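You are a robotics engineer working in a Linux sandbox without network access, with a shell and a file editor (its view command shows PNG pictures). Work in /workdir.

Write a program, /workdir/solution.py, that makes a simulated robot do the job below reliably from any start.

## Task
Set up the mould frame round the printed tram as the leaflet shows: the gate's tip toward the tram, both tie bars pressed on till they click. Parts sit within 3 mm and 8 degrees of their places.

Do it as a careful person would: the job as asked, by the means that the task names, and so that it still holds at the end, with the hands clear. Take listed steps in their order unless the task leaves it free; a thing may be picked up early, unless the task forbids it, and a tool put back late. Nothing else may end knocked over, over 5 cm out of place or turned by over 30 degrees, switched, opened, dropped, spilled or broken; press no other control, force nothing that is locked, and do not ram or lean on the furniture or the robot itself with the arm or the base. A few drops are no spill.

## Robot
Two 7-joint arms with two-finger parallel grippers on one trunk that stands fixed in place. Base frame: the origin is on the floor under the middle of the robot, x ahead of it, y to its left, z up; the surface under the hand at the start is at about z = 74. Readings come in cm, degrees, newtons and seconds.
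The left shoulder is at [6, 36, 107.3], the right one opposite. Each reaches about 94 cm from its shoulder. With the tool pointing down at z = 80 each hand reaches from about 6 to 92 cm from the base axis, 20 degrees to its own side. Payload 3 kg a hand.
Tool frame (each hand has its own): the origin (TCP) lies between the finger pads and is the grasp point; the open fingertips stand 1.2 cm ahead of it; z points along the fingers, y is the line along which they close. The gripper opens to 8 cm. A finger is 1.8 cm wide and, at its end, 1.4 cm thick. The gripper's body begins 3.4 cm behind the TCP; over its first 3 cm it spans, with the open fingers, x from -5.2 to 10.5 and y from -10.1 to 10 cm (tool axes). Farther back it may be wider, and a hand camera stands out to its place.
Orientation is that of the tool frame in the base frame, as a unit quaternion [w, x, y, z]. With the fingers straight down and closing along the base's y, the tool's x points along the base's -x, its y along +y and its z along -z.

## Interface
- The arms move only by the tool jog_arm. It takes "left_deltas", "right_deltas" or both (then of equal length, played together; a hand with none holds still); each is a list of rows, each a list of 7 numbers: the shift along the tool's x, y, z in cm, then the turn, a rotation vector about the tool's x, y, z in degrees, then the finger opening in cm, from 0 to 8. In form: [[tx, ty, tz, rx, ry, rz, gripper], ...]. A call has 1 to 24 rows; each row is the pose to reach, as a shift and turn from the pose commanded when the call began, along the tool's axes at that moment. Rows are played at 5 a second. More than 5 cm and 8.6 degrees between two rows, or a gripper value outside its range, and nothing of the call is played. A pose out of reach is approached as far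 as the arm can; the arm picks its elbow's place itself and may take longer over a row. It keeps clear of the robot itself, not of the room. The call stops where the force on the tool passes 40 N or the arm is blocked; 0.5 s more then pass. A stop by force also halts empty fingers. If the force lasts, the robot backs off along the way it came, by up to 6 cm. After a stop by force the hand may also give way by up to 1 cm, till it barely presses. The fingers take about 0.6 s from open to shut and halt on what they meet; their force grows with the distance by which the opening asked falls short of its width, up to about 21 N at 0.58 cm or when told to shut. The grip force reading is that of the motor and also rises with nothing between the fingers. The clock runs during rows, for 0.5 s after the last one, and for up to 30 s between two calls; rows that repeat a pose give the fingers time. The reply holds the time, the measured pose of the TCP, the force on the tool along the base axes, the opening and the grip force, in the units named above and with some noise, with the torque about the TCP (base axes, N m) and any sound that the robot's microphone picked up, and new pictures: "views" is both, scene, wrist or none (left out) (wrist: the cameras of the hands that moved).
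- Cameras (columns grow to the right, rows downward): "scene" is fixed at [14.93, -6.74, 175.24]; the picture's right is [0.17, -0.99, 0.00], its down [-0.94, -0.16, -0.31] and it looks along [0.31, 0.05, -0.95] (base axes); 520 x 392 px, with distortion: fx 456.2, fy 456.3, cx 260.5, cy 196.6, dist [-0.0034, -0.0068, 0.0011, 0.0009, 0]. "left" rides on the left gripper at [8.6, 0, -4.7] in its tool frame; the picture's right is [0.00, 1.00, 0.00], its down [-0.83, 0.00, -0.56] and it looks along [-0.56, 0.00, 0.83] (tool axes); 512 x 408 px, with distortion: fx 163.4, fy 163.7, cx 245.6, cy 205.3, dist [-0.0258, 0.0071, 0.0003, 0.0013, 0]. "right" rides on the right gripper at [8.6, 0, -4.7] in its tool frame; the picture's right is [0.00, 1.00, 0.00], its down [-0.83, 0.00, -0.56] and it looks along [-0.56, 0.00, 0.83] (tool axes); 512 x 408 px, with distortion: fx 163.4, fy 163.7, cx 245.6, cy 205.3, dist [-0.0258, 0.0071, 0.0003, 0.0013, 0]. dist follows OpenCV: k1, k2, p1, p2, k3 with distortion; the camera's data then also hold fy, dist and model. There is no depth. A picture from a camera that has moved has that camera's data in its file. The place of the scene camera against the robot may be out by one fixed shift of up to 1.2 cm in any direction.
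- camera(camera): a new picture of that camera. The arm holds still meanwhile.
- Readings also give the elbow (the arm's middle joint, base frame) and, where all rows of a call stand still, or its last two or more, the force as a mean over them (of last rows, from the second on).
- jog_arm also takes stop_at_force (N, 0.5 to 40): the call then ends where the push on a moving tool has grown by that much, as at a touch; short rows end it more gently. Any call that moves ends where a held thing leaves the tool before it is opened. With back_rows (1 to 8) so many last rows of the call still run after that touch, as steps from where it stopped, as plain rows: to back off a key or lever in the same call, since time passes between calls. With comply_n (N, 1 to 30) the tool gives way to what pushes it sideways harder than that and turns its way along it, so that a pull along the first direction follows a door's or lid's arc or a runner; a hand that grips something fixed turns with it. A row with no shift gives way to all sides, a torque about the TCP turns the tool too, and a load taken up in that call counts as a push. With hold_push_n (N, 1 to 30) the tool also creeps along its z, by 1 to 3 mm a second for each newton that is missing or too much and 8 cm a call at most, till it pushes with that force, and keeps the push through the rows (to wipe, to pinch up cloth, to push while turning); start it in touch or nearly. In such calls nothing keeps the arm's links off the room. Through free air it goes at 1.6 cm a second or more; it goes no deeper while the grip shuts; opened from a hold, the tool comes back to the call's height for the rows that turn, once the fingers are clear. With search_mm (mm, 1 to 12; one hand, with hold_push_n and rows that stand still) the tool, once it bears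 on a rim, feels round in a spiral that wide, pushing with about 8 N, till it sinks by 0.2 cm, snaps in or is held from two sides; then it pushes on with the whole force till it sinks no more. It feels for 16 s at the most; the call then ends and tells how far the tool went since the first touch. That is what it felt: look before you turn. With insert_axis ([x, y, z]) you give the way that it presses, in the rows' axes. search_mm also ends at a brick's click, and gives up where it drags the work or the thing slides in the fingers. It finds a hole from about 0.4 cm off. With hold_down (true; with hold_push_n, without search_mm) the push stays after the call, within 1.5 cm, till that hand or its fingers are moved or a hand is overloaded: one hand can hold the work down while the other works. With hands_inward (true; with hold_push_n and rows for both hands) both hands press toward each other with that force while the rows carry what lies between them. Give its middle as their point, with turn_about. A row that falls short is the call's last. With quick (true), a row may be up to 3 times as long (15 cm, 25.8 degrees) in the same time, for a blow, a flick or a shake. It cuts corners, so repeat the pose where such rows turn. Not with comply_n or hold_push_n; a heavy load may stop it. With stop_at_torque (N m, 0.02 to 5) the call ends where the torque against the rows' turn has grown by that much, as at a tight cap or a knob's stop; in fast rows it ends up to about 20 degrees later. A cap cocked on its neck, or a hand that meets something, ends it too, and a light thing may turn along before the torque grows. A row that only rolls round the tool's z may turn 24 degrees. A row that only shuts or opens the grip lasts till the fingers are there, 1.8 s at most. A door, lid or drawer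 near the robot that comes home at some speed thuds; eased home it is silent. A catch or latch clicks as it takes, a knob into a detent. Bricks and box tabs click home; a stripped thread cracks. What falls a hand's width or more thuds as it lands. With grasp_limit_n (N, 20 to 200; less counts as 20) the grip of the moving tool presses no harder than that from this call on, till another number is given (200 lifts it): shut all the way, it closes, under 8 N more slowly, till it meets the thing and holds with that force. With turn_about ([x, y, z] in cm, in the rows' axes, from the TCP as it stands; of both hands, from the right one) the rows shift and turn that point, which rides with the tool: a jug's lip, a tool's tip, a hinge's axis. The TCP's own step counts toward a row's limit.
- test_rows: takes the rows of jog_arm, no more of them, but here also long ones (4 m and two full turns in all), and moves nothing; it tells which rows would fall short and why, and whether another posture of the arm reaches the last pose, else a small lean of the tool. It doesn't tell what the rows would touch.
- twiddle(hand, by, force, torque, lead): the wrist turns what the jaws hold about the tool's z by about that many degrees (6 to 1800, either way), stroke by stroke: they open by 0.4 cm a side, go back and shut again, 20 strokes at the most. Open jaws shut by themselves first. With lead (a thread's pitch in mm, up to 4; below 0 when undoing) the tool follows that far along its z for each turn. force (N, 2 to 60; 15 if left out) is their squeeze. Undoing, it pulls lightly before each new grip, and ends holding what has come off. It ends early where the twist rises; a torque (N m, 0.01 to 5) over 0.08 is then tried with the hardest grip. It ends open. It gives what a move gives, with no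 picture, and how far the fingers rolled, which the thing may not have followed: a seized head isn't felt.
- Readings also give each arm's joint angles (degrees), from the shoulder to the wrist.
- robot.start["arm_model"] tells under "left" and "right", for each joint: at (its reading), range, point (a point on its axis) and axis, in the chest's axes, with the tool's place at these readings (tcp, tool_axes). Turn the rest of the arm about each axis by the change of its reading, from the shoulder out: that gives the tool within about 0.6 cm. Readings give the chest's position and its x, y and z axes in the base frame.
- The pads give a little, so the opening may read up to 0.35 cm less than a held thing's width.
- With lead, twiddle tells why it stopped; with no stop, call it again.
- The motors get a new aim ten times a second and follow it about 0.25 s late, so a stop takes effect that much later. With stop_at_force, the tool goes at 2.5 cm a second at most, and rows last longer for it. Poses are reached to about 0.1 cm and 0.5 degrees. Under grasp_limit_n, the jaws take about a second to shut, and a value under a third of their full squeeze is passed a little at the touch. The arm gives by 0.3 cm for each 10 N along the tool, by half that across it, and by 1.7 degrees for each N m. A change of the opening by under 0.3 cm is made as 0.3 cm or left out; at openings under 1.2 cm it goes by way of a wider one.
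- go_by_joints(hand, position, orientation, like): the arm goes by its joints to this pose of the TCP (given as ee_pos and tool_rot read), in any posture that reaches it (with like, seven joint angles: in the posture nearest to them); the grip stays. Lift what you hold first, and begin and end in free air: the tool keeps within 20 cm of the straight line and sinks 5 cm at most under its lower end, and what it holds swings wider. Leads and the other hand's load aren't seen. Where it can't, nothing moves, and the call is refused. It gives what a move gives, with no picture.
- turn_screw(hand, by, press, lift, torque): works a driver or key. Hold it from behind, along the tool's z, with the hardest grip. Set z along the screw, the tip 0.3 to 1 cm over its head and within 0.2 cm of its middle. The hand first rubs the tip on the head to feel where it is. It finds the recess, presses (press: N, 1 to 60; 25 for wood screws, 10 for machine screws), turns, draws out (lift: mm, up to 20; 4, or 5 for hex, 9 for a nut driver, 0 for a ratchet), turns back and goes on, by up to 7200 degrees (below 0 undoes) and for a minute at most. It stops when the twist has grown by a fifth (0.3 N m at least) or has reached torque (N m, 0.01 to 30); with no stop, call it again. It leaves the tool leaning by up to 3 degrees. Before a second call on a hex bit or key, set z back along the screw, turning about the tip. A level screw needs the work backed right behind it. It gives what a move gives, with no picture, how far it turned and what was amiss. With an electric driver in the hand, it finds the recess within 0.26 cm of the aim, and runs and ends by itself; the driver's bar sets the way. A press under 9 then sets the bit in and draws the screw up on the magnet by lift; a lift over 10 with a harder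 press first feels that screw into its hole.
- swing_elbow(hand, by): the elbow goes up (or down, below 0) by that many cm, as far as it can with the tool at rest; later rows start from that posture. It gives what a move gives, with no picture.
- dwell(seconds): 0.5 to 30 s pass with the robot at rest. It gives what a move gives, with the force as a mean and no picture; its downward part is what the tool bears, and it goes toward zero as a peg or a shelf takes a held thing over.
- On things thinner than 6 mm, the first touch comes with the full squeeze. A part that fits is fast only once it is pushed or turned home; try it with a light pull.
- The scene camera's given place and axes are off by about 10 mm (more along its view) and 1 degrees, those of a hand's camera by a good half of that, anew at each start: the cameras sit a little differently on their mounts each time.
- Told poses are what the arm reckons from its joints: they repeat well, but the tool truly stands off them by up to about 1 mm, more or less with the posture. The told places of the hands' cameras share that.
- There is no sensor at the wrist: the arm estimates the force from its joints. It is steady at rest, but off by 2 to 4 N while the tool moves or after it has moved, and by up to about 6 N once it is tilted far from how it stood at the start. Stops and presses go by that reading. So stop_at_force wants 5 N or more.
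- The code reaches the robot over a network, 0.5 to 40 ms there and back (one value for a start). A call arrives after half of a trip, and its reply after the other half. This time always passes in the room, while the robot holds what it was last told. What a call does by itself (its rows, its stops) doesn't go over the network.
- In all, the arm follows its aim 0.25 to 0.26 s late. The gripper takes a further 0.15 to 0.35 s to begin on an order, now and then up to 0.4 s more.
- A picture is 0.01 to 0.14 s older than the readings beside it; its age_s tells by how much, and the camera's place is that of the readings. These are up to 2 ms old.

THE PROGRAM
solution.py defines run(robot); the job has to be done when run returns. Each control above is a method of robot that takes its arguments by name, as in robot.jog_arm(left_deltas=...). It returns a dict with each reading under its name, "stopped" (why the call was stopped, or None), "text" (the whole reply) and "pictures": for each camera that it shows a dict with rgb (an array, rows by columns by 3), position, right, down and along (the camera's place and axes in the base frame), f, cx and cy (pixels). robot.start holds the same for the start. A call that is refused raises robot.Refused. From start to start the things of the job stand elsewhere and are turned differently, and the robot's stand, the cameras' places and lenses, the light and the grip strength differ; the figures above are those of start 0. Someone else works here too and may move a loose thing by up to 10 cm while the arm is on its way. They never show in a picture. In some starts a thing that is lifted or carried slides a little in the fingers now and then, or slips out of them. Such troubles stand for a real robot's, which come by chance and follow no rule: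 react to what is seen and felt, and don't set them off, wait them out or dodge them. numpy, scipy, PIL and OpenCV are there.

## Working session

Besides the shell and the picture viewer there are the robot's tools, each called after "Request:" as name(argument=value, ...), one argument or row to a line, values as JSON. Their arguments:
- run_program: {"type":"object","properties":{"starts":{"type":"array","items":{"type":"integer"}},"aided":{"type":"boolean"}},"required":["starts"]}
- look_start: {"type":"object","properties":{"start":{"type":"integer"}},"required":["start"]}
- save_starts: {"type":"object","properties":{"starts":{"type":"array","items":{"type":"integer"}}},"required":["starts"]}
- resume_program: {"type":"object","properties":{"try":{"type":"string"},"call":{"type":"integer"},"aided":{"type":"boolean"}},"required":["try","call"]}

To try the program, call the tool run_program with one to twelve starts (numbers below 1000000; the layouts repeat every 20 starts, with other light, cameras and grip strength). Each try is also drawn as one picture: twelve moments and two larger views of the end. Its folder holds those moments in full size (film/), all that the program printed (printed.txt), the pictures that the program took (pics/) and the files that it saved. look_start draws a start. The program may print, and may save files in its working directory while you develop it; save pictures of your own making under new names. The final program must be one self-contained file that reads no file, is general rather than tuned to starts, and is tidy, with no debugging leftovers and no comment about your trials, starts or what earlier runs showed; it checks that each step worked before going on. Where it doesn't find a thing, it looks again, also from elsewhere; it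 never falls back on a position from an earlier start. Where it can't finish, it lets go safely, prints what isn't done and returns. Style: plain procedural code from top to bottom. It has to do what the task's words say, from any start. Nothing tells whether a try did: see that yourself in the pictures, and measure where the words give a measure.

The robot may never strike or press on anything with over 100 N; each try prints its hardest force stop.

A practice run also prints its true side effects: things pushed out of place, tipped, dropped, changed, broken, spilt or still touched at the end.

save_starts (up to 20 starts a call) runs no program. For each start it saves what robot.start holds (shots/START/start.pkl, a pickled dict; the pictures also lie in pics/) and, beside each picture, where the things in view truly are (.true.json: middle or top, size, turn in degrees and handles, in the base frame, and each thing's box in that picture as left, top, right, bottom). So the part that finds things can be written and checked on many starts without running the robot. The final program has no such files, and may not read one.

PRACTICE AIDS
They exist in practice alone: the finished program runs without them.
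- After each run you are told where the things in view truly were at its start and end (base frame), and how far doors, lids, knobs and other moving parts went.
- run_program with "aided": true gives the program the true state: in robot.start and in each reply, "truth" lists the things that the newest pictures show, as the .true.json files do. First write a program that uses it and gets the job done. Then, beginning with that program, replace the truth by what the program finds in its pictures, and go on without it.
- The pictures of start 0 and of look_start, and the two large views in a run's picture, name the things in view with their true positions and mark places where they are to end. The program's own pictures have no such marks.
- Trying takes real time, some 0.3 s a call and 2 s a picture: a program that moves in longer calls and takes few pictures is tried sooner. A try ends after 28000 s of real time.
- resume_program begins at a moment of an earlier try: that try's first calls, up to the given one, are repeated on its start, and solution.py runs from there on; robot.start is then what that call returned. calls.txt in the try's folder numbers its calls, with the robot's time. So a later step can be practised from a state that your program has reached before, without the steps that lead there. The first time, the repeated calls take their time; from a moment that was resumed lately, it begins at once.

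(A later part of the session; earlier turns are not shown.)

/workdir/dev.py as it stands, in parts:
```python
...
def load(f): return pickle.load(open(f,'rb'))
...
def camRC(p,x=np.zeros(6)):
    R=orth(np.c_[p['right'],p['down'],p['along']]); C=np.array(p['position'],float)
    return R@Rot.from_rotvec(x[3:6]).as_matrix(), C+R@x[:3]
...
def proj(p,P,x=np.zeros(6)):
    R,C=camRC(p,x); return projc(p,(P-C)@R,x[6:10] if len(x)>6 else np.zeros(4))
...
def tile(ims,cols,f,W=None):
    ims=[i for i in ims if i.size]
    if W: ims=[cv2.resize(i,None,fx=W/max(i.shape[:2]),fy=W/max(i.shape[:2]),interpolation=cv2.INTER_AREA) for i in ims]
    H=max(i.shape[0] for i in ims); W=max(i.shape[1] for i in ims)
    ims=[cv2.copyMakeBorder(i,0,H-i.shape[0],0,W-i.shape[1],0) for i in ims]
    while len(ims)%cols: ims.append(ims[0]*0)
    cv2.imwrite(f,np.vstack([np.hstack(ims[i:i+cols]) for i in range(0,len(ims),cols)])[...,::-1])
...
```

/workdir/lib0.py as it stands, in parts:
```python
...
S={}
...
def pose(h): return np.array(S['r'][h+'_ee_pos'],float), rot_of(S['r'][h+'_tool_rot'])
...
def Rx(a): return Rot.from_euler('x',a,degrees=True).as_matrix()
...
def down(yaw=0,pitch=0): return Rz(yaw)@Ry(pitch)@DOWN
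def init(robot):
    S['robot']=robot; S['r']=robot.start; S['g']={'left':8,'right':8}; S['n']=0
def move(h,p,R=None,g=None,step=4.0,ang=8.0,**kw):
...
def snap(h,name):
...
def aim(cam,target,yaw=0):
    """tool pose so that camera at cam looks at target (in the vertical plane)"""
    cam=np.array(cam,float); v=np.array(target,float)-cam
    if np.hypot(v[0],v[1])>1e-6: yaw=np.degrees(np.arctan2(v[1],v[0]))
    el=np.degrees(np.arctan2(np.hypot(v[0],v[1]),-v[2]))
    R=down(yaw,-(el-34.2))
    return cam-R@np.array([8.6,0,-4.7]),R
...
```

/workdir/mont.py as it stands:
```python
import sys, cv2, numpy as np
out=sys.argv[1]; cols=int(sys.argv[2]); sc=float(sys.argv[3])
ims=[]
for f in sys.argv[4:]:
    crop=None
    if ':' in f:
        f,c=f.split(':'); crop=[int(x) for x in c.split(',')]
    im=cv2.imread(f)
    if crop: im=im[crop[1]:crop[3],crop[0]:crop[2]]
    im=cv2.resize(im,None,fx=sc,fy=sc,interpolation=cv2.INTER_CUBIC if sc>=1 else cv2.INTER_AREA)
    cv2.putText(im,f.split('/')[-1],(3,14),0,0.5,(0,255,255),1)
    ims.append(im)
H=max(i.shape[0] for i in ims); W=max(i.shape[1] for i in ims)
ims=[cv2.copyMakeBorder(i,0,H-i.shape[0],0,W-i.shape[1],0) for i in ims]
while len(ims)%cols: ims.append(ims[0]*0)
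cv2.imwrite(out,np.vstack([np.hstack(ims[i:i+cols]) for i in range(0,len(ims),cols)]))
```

View /workdir/v/a.png

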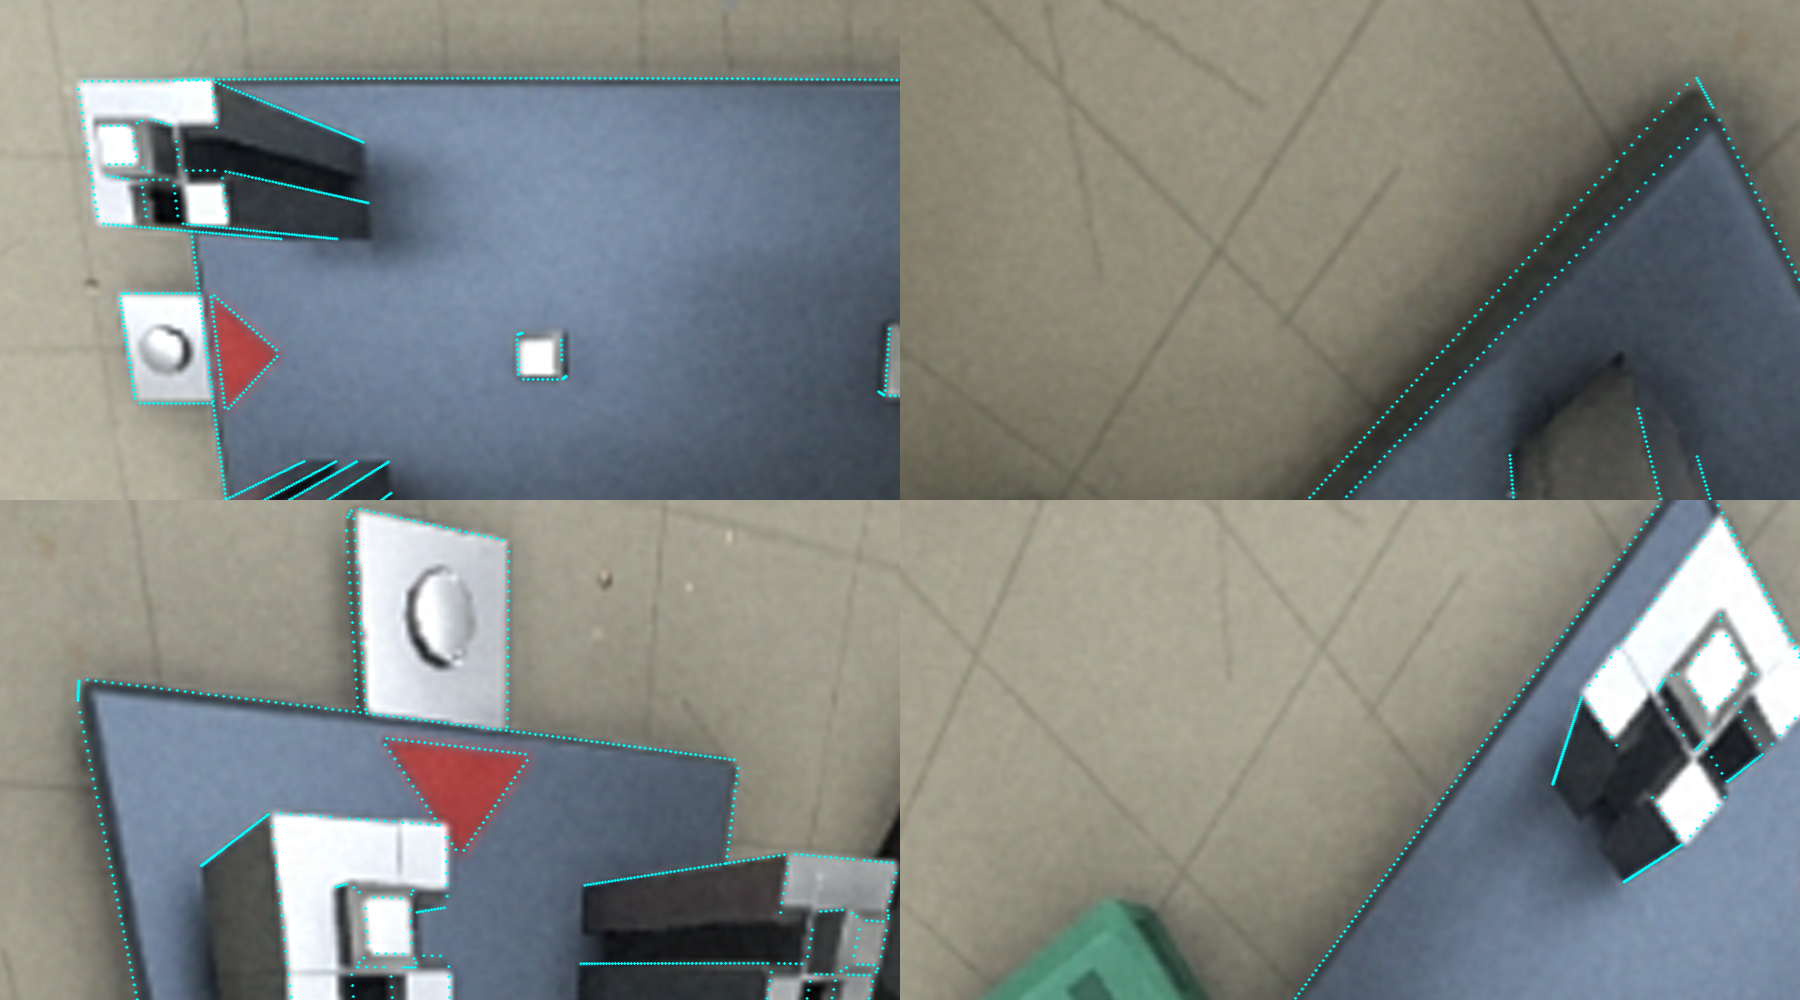

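```bash
cd /workdir; cat > o2.py <<'E'
from fb import *
D,q,x,pv=load('basefit2.pkl')
out=[]
for z in [6.446,7.16]:
  for k,(su,sv) in [(21,(1,-1)),(22,(1,1)),(15,(1,1)),(13,(1,1)),(12,(1,1)),(0,(-1,1))]:
    for sv2 in [sv]:
        p=P[k]; res=0.01
        u=np.arange(6,8.6,res); v=np.arange(1.9,4.5,res); U,V=np.meshgrid(u,v)
        Ro=Rot.from_euler('z',q[3]).as_matrix()
        best=None
        Rc,C=camRC(p,x); c=Ro.T@(C-q[:3]); sv2=np.sign(c[1]) if abs(c[1])>0.5 else sv
        W=np.stack([su*U,sv2*V,U*0+z],-1)@Ro.T+q[:3]+pv[k]
        uv=proj(p,W,x).astype(np.float32)
        im=cv2.remap(p['rgb'],uv[...,0],uv[...,1],cv2.INTER_CUBIC)
        for t in np.arange(6,8.6,0.5): cv2.line(im,(int(round((t-6)/res)),0),(int(round((t-6)/res)),260),(255,0,0),1)
        for t in np.arange(2,4.5,0.5): cv2.line(im,(0,int(round((t-1.9)/res))),(260,int(round((t-1.9)/res))),(255,0,0),1)
        out.append(im)
tile(out,6,'v/a.png',300)
E
python3 o2.py
```

```text
(no output)
```

View /workdir/v/a.png

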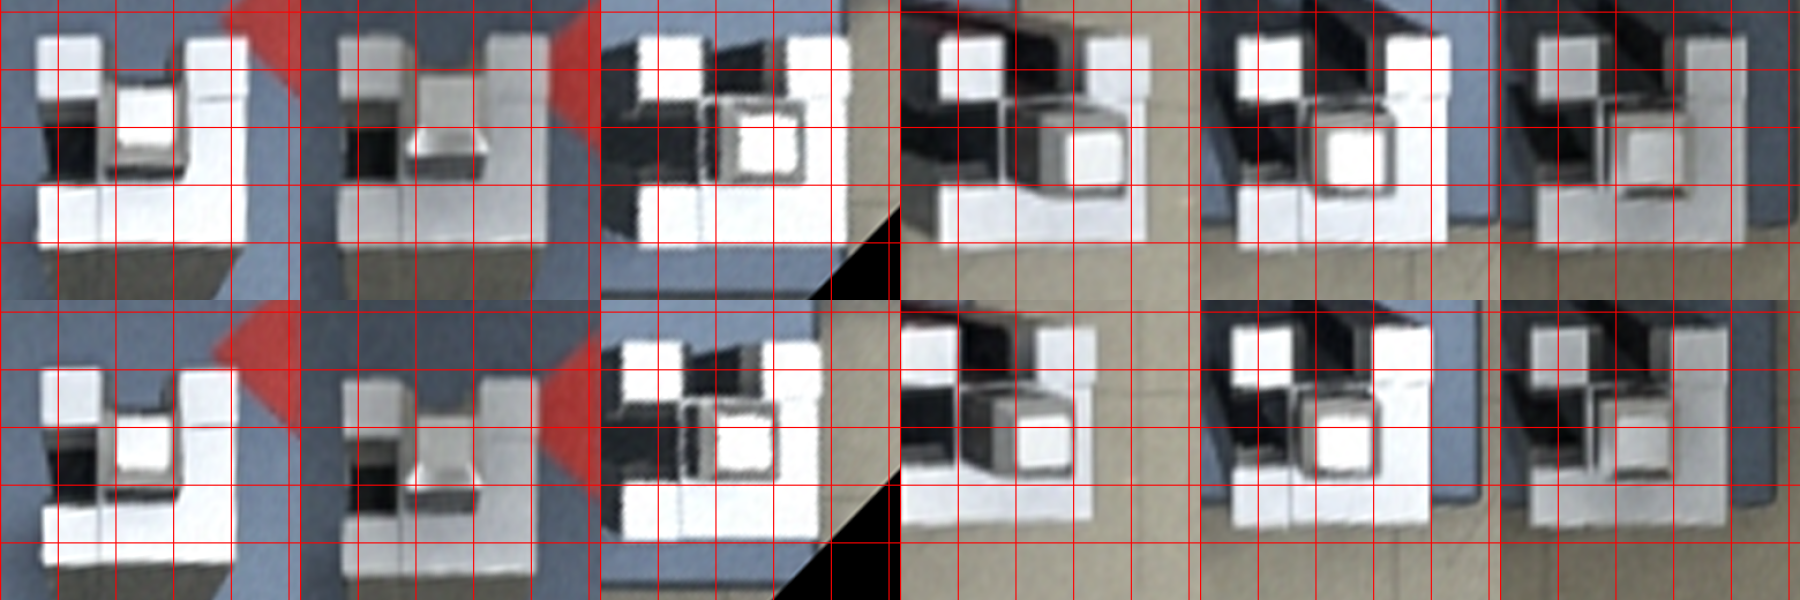

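```bash
cd /workdir; cat >> lib0.py <<'E'
def settle(h,p,R,n=3,show=False):
    for k in range(n):
        move(h,p,R)
        q,Q=pose(h); e=q-p; a=Rot.from_matrix(Q@R.T).as_rotvec(degrees=True)
        if show: print(k,e.round(2),a.round(2),S['r'][h+'_wrist_force'])
def grip(h,g,**kw):
    S['g'][h]=g
    S['r']=S['robot'].jog_arm(**{h+'_deltas':[[0,0,0,0,0,0,g]]*3},**kw); return S['r']
E
cat > main0.py <<'E'
def run(robot):
    init(robot)
    t0=time.time()
    # right hand picks parts, left camera looks at them from below/side
    move('left',[48,30,100],down())
    def show(name):
        for k,(yaw,roll) in enumerate([(0,0),(45,0),(90,0),(0,50),(0,80)]):
            R=Rx(roll)@down(yaw)
            p,Rl=aim([48,17 if name!='bed' else 21,97],[48,0,97])
            move('right',[48,2,97],R)
            if k==0:
                move('left',p+[0,10,3],Rl); 
            move('left',p,Rl)
            snap('left',f'{name}{k}')
        snap('right',f'{name}_own')
        move('left',p+[0,10,3],Rl)
        move('right',[48,-5,95],down())
    for name,c,yaw,z,w in [('cone',[48.1,-21.7],0,75.4,3),('tie',[41.5,-10.3],66,75.4,4),('bed',[66.2,-24.2],84,75.5,8)]:
        move('right',[*c,88],down(yaw),g=w)
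        settle('right',np.array([*c,79.]),down(yaw),4,True)
        snap('right',name+'_pre')
        r=move('right',[*c,z],down(yaw),stop_at_force=8); print(r['stopped'],r['right_ee_pos'],r['right_wrist_force'])
        snap('right',name+'_at')
        r=grip('right',0); print(r['text'])
        snap('right',name+'_grip')
        move('right',[*c,90],down(yaw))
        show(name)
        print(S['r']['right_grip_width'])
        move('right',[*c,90],down(yaw)); move('right',[*c,z+1],down(yaw)); r=move('right',[*c,z-1],down(yaw),stop_at_force=5); print(r['text'])
        grip('right',w); move('right',[*c,90],down(yaw))
    print(time.time()-t0)
E
cat lib0.py main0.py > solution.py
```

```text
(no output)
```

Request:
run_program(
  starts=[0],
)

```text
start 0: the program ran to its end; ended at 115 s after 106 calls; force stops 6, the hardest at 50 N; side effects: none; picture: runs/005_start0/film.png
truly, at the start (base frame, cm): parting bed middle [66.2, -24.2, 75.1], turned -96.0 degrees; printed tram middle [60.8, 2.5, 75.1], turned 73.0 degrees; pouring gate middle [67.8, -6.8, 74.9], turned 36.0 degrees; locating cone middle [58.8, -12.8, 74.8], turned -63.0 degrees; locating cone middle [40.1, -16.6, 74.8], turned 0.0 degrees; locating cone middle [48.1, -21.7, 74.8], turned -35.0 degrees; long mould wall middle [47.7, 20.3, 77.3], turned -62.0 degrees; long mould wall middle [43.6, 18.2, 77.3], turned -62.0 degrees; short mould wall middle [39.5, 16.0, 77.3], turned -62.0 degrees; short mould wall middle [35.5, 13.9, 77.3], turned -62.0 degrees; tie bar middle [66.0, 24.0, 74.6], turned -35.0 degrees; tie bar middle [41.5, -10.3, 74.6], turned -24.0 degrees; slotted block middle [41.6, 17.1, 74.9], turned -62.0 degrees; green plug middle [55.2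, 40.7, 74.7], turned -90.0 degrees; green lead middle [43.6, 44.0, 74.3]; green plug middle [55.2, 47.3, 74.7], turned -90.0 degrees
truly, at the end (base frame, cm): parting bed middle [56.9, -26.5, 75.1], turned -102.0 degrees; printed tram middle [60.8, 2.5, 75.1], turned 73.0 degrees; pouring gate middle [67.8, -6.8, 74.9], turned 36.0 degrees; locating cone middle [58.8, -12.8, 74.8], turned -63.0 degrees; locating cone middle [40.1, -16.6, 74.8], turned 0.0 degrees; locating cone middle [48.1, -21.7, 74.8], turned -35.0 degrees; long mould wall middle [47.7, 20.3, 77.3], turned -62.0 degrees; long mould wall middle [43.6, 18.2, 77.3], turned -62.0 degrees; short mould wall middle [39.5, 16.0, 77.3], turned -62.0 degrees; short mould wall middle [35.5, 13.9, 77.3], turned -62.0 degrees; tie bar middle [66.0, 24.0, 74.6], turned -35.0 degrees; tie bar middle [41.7, -10.4, 74.6], turned -24.0 degrees; filter housing middle [61.8, -41.5, 76.0], turned -95.0 degrees; dust filter middle [51.8, -35.5, 75.0], turned 90.0 degrees; mould leaflet middle [82.8, -1.9, 87.3], turned -85.0 degrees; slotted block middle [41.6, 17.1, 74.9], turned -62.0 degrees
he tool's z of: [200.0, -230.0]
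chest position: [0.0, 0.01, 107.3]
chest axes: [[1.0, 0.0, 0.0], [0.0, 1.0, 0.0], [0.0, 0.0, 1.0]]
stops so far: 5, the hardest at 50 N
stopped in row 1 (right hand): the force on the tool changed by as much as was asked; the commanded pose now lies on the row's line, as far along as the tool got
0 [0.  0.1 0.1] [-0.16  0.01 -0.  ] [0.1, -1.2, -0.6]
1 [-0.03 -0.02  0.03] [-0.16  0.01 -0.  ] [0.0, -0.9, 0.1]
2 [-0.03 -0.04 -0.06] [0.41 0.06 0.49] [0.2, -0.3, -1.0]
3 [ 0.07 -0.02  0.02] [-0.16  0.01 -0.08] [-0.7, 0.7, 0.8]
None [66.16, -24.17, 75.51] [0.0, -1.1, 0.2]
time: 84.4
left_ee_pos: [47.94, 18.3, 104.44]
left_tool_rot: [0.332, 0.624, 0.626, -0.33]
left_wrist_force: [-1.0, 1.8, 0.3]
left_mean force: [-0.96, 1.82, 0.28]
left_wrist_torque: [-0.01, -0.17, 0.19]
left_grip_width: 7.99
left_grasp_force: 0.1
left_joint angles: [43.7, -16.6, -36.1, 146.3, 59.4, 55.7, -121.1]
left_elbow: [7.39, 41.29, 139.49]
right_ee_pos: [66.15, -24.18, 75.5]
right_tool_rot: [-0.001, -0.669, 0.743, -0.001]
right_wrist_force: [0.1, -1.2, 0.1]
right_mean force: [0.05, -1.17, 0.17]
right_wrist_torque: [0.14, 0.11, -0.01]
right_grip_width: 0.0
right_grasp_force: 14.3
right_joint angles: [-8.5, 43.0, 19.1, 109.7, -25.5, 31.5, -56.2]
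right_elbow: [33.4, -37.39, 125.09]
right joints allow a turn about the tool's z of: [220.0, -170.0]
chest position: [0.0, 0.01, 107.3]
chest axes: [[1.0, 0.0, 0.0], [0.0, 1.0, 0.0], [0.0, 0.0, 1.0]]
stops so far: 5, the hardest at 50 N
0.0
time: 111.0
left_ee_pos: [47.92, 22.3, 104.48]
left_tool_rot: [0.336, 0.624, 0.624, -0.329]
left_wrist_force: [-1.1, 1.4, 1.7]
left_wrist_torque: [0.2, -0.26, 0.29]
left_grip_width: 7.99
left_grasp_force: 0.0
left_joint angles: [38.7, -17.4, -37.4, 146.4, 55.8, 59.6, -122.7]
left_elbow: [6.6, 41.9, 139.4]
right_ee_pos: [66.17, -24.19, 75.3]
right_tool_rot: [0.002, -0.666, 0.746, -0.001]
right_wrist_force: [-0.6, 0.0, 0.5]
right_wrist_torque: [0.09, -0.09, 0.07]
right_grip_width: 0.0
right_grasp_force: 14.2
right_joint angles: [-12.9, 44.5, 23.4, 109.3, -31.2, 32.3, -52.2]
right_elbow: [33.59, -39.01, 124.51]
right joints allow a turn about the tool's z of: [220.0, -170.0]
chest position: [0.0, 0.01, 107.3]
chest axes: [[1.0, 0.0, 0.0], [0.0, 1.0, 0.0], [0.0, 0.0, 1.0]]
stops so far: 6, the hardest at 50 N
stopped in row 1 (right hand): the force on the tool changed by as much as was asked; the commanded pose now lies on the row's line, as far along as the tool got
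199.03261876106262
```

```bash
cd /workdir/runs/005_start0; grep -v -E "^(left_|chest|right_(j|e|t|m|wrist_t)|right joints|time)" printed.txt | cut -c1-200; python3 ../../mont.py ../../v/a.png 5 0.78 cone_pre.png cone_at.png cone_grip.png tie_pre.png tie_grip.png cone?.png tie?.png bed_pre.png bed_at.png bed0.png bed2.png bed4.png
```

```text
0 [-0.02 -0.09  0.07] [-0.11  0.11  0.  ] [-0.8, 0.0, 0.6]
1 [ 0.07  0.13 -0.09] [-0.11  0.    0.  ] [-0.5, -0.1, -0.1]
2 [-0.01 -0.05  0.03] [0.46 0.11 0.  ] [0.1, 0.3, 0.4]
3 [ 0.   -0.06  0.02] [-0.11  0.    0.  ] [-0.5, 0.6, -0.5]
None [48.09, -21.7, 75.34] [-1.1, 0.6, 0.3]
right_wrist_force: [-1.1, 0.7, 0.3]
right_grip_width: 1.26
right_grasp_force: 20.6
1.26
right_wrist_force: [0.3, 0.0, 0.3]
right_grip_width: 1.26
right_grasp_force: 21.4
stops so far: 2, the hardest at 46 N
stopped in row 1 (right hand): the force on the tool changed by as much as was asked; the commanded pose now lies on the row's line, as far along as the tool got
0 [ 0.06  0.02 -0.01] [ 0.    0.   -0.08] [-0.7, -0.9, -1.1]
1 [ 0.03  0.01 -0.03] [ 0.    0.   -0.08] [-0.3, -1.2, -0.9]
2 [-0.05 -0.01  0.09] [ 0.    0.   -0.08] [0.3, -0.9, -0.9]
3 [ 0.04  0.03 -0.03] [0.   0.   0.43] [0.0, -0.2, -0.1]
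None [41.49, -10.28, 75.36] [0.3, -0.6, 0.4]
right_wrist_force: [0.4, -0.5, 0.4]
right_grip_width: 1.78
right_grasp_force: 20.5
stops so far: 2, the hardest at 46 N
1.78
right_wrist_force: [-0.5, 0.4, 1.6]
right_grip_width: 1.78
right_grasp_force: 20.6
stops so far: 5, the hardest at 50 N
stopped in row 1 (right hand): the force on the tool changed by as much as was asked; the commanded pose now lies on the row's line, as far along as the tool got
0 [0.  0.1 0.1] [-0.16  0.01 -0.  ] [0.1, -1.2, -0.6]
1 [-0.03 -0.02  0.03] [-0.16  0.01 -0.  ] [0.0, -0.9, 0.1]
2 [-0.03 -0.04 -0.06] [0.41 0.06 0.49] [0.2, -0.3, -1.0]
3 [ 0.07 -0.02  0.02] [-0.16  0.01 -0.08] [-0.7, 0.7, 0.8]
None [66.16, -24.17, 75.51] [0.0, -1.1, 0.2]
right_wrist_force: [0.1, -1.2, 0.1]
right_grip_width: 0.0
right_grasp_force: 14.3
stops so far: 5, the hardest at 50 N
0.0
right_wrist_force: [-0.6, 0.0, 0.5]
right_grip_width: 0.0
right_grasp_force: 14.2
stops so far: 6, the hardest at 50 N
stopped in row 1 (right hand): the force on the tool changed by as much as was asked; the commanded pose now lies on the row's line, as far along as the tool got
199.03261876106262
```

View /workdir/v/a.png

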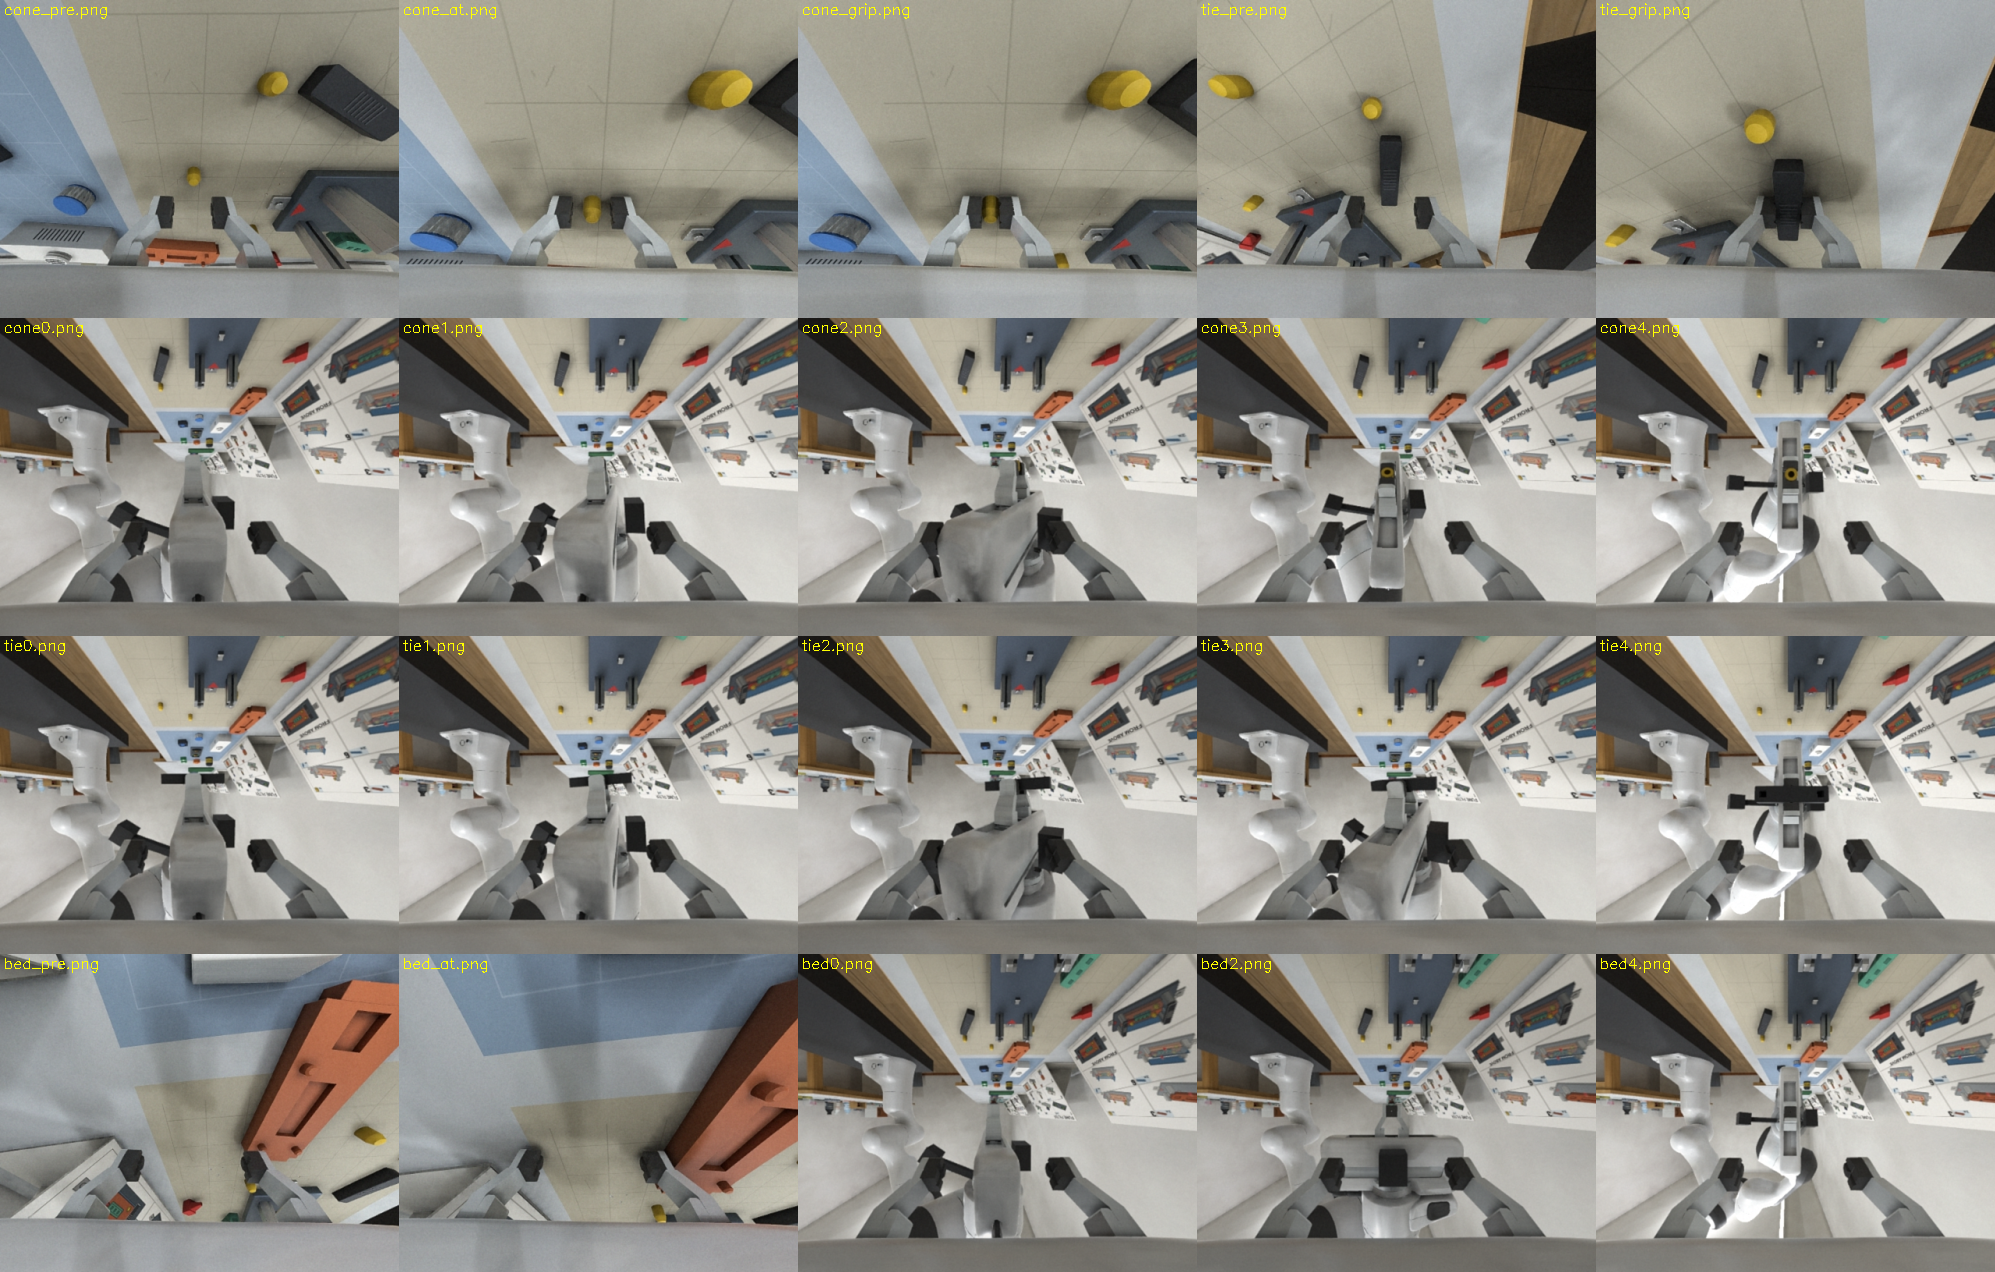

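```bash
cd /workdir/runs/005_start0; python3 ../../mont.py ../../v/a.png 3 4 cone4.png:180,140,320,260 tie4.png:180,150,320,270 tie0.png:180,150,320,270 cone_grip.png:180,220,320,340 cone_at.png:180,220,320,340 tie_grip.png:180,195,320,315 bed2.png:180,170,320,290 bed0.png:180,170,320,290 cone3.png:180,150,320,270; cd /workdir
cat > main0.py <<'E'
def run(robot):
    init(robot)
    move('left',[45,45,105],down())
    h='right'; p=np.array([50,-5,88.]); R=down(70)
    def rep(tag):
        q,Q=pose(h); print(tag,(R.T@(q-p)).round(2),Rot.from_matrix(R.T@Q).as_rotvec(degrees=True).round(1),S['r'][h+'_wrist_force'],S['r']['time'])
    def row(*rows,**kw): S['r']=robot.jog_arm(right_deltas=[[*map(float,r),8] for r in rows],**kw)
    move(h,p+[0,0,3],R); move(h,p,R); rep('arrive')
    for k in range(3): row([0]*6); rep('still')
    for s in [0.02,0.02,0.02,0.02,0.02,0.02,-0.04,-0.04,-0.04,0.07,0.07,-0.07,-0.07,0.12,0.12,-0.12,-0.12,0.25,-0.25]:
        row([s,0,0,0,0,0]); rep(f'x{s}')
    for s in [0.1,0.1,0.1,0.1,-0.2,-0.2,-0.2,0.6,-0.4]:
        row([0,0,0,0,0,s]); rep(f'rz{s}')
    for s in [0,0.02,0.02,0.02,0.02,0.02,-0.03,-0.03,-0.03,0,0,0]:
        row([0,0,-1,0,0,0],[s,0,-1,0,0,0],[s,0,-0.5,0,0,0],[s,0,0,0,0,0],[s,0,0,0,0,0]); rep(f'up-down x{s}')
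    for s in [0,0.1,0.1,0.1,0.1,-0.2,-0.2]:
        row([0,0,-1,0,0,2],[0,0,-1,0,0,s],[0,0,-0.5,0,0,s],[0,0,0,0,0,s],[0,0,0,0,0,s]); rep(f'up-down rz{s}')
    for k in range(6):
        row([0,0,0.3,0,0,0],stop_at_force=6); rep('down')
E
cat lib0.py main0.py > solution.py
```

```text
(no output)
```

View /workdir/v/a.png

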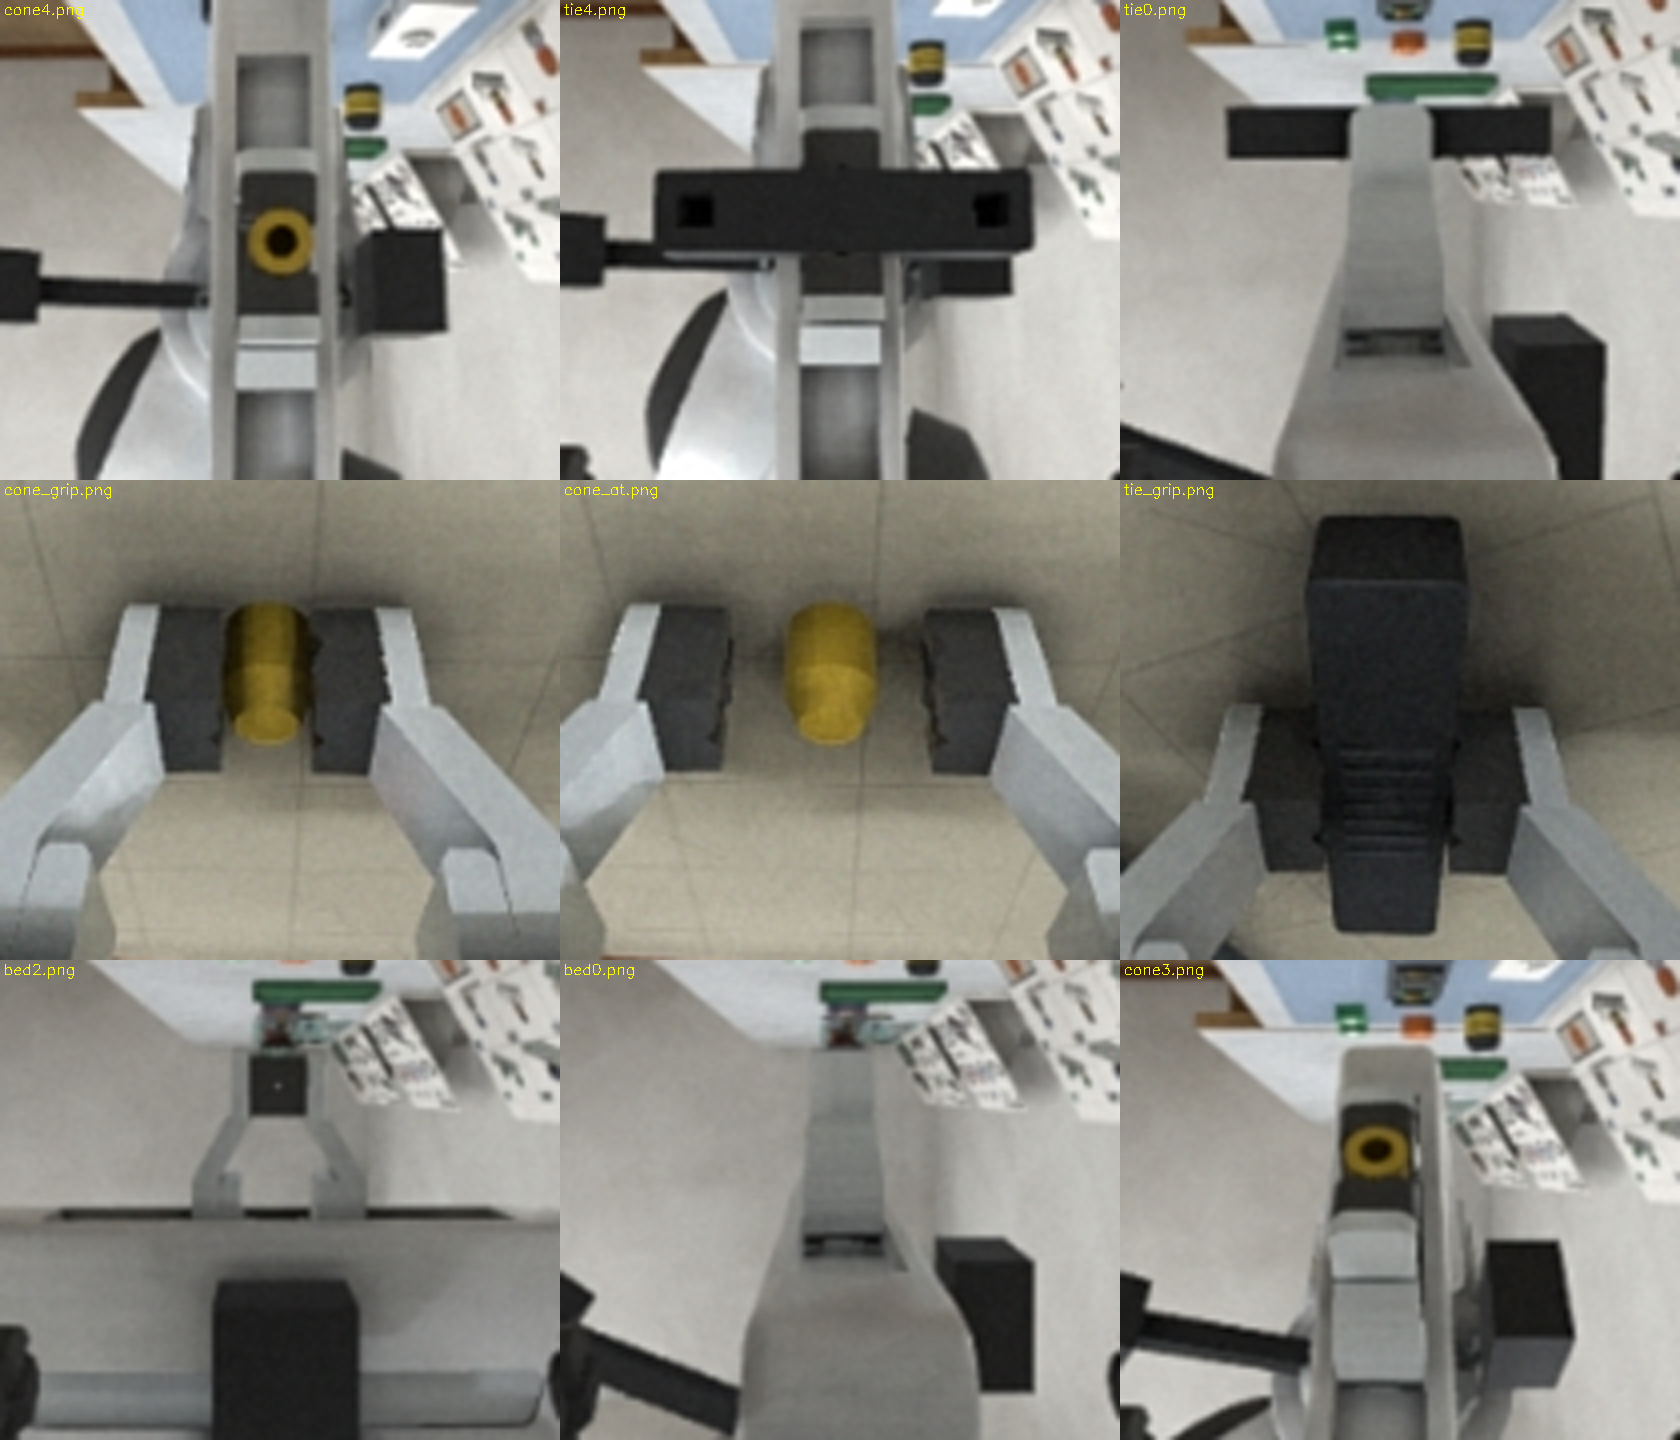

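Request:
run_program(
  starts=[0],
)

```text
start 0: the program ran to its end; ended at 61 s after 59 calls; force stops 0; side effects: none; picture: runs/006_start0/film.png
truly, at the start (base frame, cm): parting bed middle [66.2, -24.2, 75.1], turned -96.0 degrees; printed tram middle [60.8, 2.5, 75.1], turned 73.0 degrees; pouring gate middle [67.8, -6.8, 74.9], turned 36.0 degrees; locating cone middle [58.8, -12.8, 74.8], turned -63.0 degrees; locating cone middle [40.1, -16.6, 74.8], turned 0.0 degrees; locating cone middle [48.1, -21.7, 74.8], turned -35.0 degrees; long mould wall middle [47.7, 20.3, 77.3], turned -62.0 degrees; long mould wall middle [43.6, 18.2, 77.3], turned -62.0 degrees; short mould wall middle [39.5, 16.0, 77.3], turned -62.0 degrees; short mould wall middle [35.5, 13.9, 77.3], turned -62.0 degrees; tie bar middle [66.0, 24.0, 74.6], turned -35.0 degrees; tie bar middle [41.5, -10.3, 74.6], turned -24.0 degrees; slotted block middle [41.6, 17.1, 74.9], turned -62.0 degrees; green plug middle [55.2, 40.7, 74.7], turned -90.0 degrees; green lead middle [43.6, 44.0, 74.3]; green plug middle [55.2, 47.3, 74.7], turned -90.0 degrees
truly, at the end (base frame, cm): parting bed middle [66.2, -24.2, 75.1], turned -96.0 degrees; printed tram middle [60.8, 2.5, 75.1], turned 73.0 degrees; pouring gate middle [67.8, -6.8, 74.9], turned 36.0 degrees; locating cone middle [58.8, -12.8, 74.8], turned -63.0 degrees; locating cone middle [40.1, -16.6, 74.8], turned 0.0 degrees; locating cone middle [48.1, -21.7, 74.8], turned -35.0 degrees; long mould wall middle [47.7, 20.3, 77.3], turned -62.0 degrees; long mould wall middle [43.6, 18.2, 77.3], turned -62.0 degrees; short mould wall middle [39.5, 16.0, 77.3], turned -62.0 degrees; short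 mould wall middle [35.5, 13.9, 77.3], turned -62.0 degrees; tie bar middle [66.0, 24.0, 74.6], turned -35.0 degrees; tie bar middle [41.5, -10.3, 74.6], turned -24.0 degrees; slotted block middle [41.6, 17.1, 74.9], turned -62.0 degrees; green lead middle [43.6, 44.0, 74.3]; green plug middle [55.2, 47.3, 74.7], turned -90.0 degrees; green plug middle [55.2, 40.7, 74.7], turned -90.0 degrees
6] 19.5
x0.25 [ 0.26  0.04 -0.08] [ 0.1 -0.5  0.4] [0.0, 1.0, 0.1] 20.2
x-0.25 [ 0.02  0.07 -0.08] [-0.1 -0.5  0.4] [-0.2, 0.4, 0.7] 21.0
rz0.1 [ 0.04  0.05 -0.09] [ 0.1 -0.5  0.4] [-0.2, 0.4, 0.7] 21.7
rz0.1 [ 0.04  0.05 -0.09] [-0.1 -0.5  0.4] [-0.3, 0.4, 0.7] 22.4
rz0.1 [ 0.04  0.05 -0.09] [-0.1 -0.5  0.4] [-0.2, 0.4, 0.7] 23.2
rz0.1 [ 0.04  0.05 -0.09] [-0.1 -0.5  0.4] [-0.2, 0.4, 0.7] 23.9
rz-0.2 [ 0.04  0.05 -0.09] [-0.1 -0.5  0.4] [-0.2, 0.5, 0.8] 24.7
rz-0.2 [ 0.04  0.05 -0.09] [-0.1 -0.5  0.4] [-0.2, 0.4, 0.8] 25.4
rz-0.2 [-0.04 -0.05 -0.06] [ 0.  -0.4 -0.2] [-0.3, -0.4, -0.1] 26.1
rz0.6 [-0.03 -0.04 -0.05] [-0.1 -0.5  0.7] [-0.6, -1.1, -0.3] 26.9
rz-0.4 [-0.03 -0.04 -0.06] [ 0.1 -0.5  0.2] [-0.7, -1.3, -0.6] 27.6
up-down x0 [ 0.02  0.02 -0.07] [ 0.1 -0.5  0.2] [0.5, 0.0, 0.6] 29.1
up-down x0.02 [ 0.    0.03 -0.07] [ 0.1 -0.5  0.2] [-0.3, -0.1, -0.1] 30.7
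up-down x0.02 [ 0.08 -0.03 -0.09] [ 0.1 -0.5  0.2] [0.5, 0.1, -0.1] 32.2
up-down x0.02 [ 0.08 -0.03 -0.04] [ 0.1 -0.5  0.2] [-1.0, -0.9, 0.5] 33.7
up-down x0.02 [ 0.09 -0.03 -0.06] [ 0.1 -0.5  0.2] [-1.0, -0.7, 0.2] 35.3
up-down x0.02 [ 0.12  0.05 -0.05] [ 0.1 -0.5  0.2] [0.0, -1.1, 2.0] 36.8
up-down x-0.03 [ 0.06 -0.01 -0.07] [ 0.1 -0.5  0.2] [1.3, -0.6, 1.5] 38.3
up-down x-0.03 [ 0.06  0.01 -0.02] [ 0.1 -0.5  0.2] [-0.8, -1.3, 0.1] 39.9
up-down x-0.03 [-0.02  0.05 -0.07] [ 0.1 -0.5  0.2] [0.3, -0.7, 1.0] 41.4
up-down x0 [-0.01  0.04 -0.05] [ 0.1 -0.5  0.2] [-0.3, -1.1, 0.1] 43.0
up-down x0 [-0.    0.02 -0.04] [ 0.1 -0.5  0.2] [-0.4, -1.6, -0.6] 44.5
up-down x0 [-0.02  0.02 -0.08] [ 0.1 -0.5  0.2] [0.0, -0.4, 0.3] 46.0
up-down rz0 [ 0.04  0.01 -0.04] [ 0.1 -0.5  0.2] [-0.2, 0.9, 1.2] 47.5
up-down rz0.1 [ 0.04  0.02 -0.05] [ 0.1 -0.6  0.2] [1.2, -1.1, 1.1] 49.1
up-down rz0.1 [ 0.04  0.01 -0.07] [-0.2 -0.5  0.8] [0.0, -0.1, 0.6] 50.6
up-down rz0.1 [ 0.03  0.01 -0.04] [ 0.1 -0.2  0.7] [-0.7, 0.5, 0.1] 52.2
up-down rz0.1 [ 0.01 -0.   -0.08] [ 0.1 -0.3  0.8] [-0.2, -1.4, 1.2] 53.7
up-down rz-0.2 [ 0.03  0.05 -0.03] [ 0.3 -0.4  0.4] [0.4, 0.7, 1.6] 55.2
up-down rz-0.2 [ 0.02  0.02 -0.06] [-0.2 -0.1  0.1] [-0.2, -1.2, 0.4] 56.8
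down [-0.    0.02  0.18] [-0.1 -0.3  0.1] [0.6, -0.8, 0.7] 57.5
down [0.01 0.01 0.55] [-0.1 -0.3  0.1] [0.0, 0.8, 0.5] 58.2
down [ 0.01 -0.01  0.8 ] [-0.1 -0.2  0.1] [-0.2, 0.7, 1.4] 59.0
down [-0.01 -0.01  1.15] [-0.1 -0.2  0.1] [-0.2, 0.3, 0.4] 59.7
down [-0.01 -0.01  1.45] [-0.1 -0.2  0.1] [0.2, -0.8, 0.9] 60.4
down [-0.02  0.02  1.75] [-0.1 -0.3  0.1] [-0.3, -0.3, 0.3] 61.2
```

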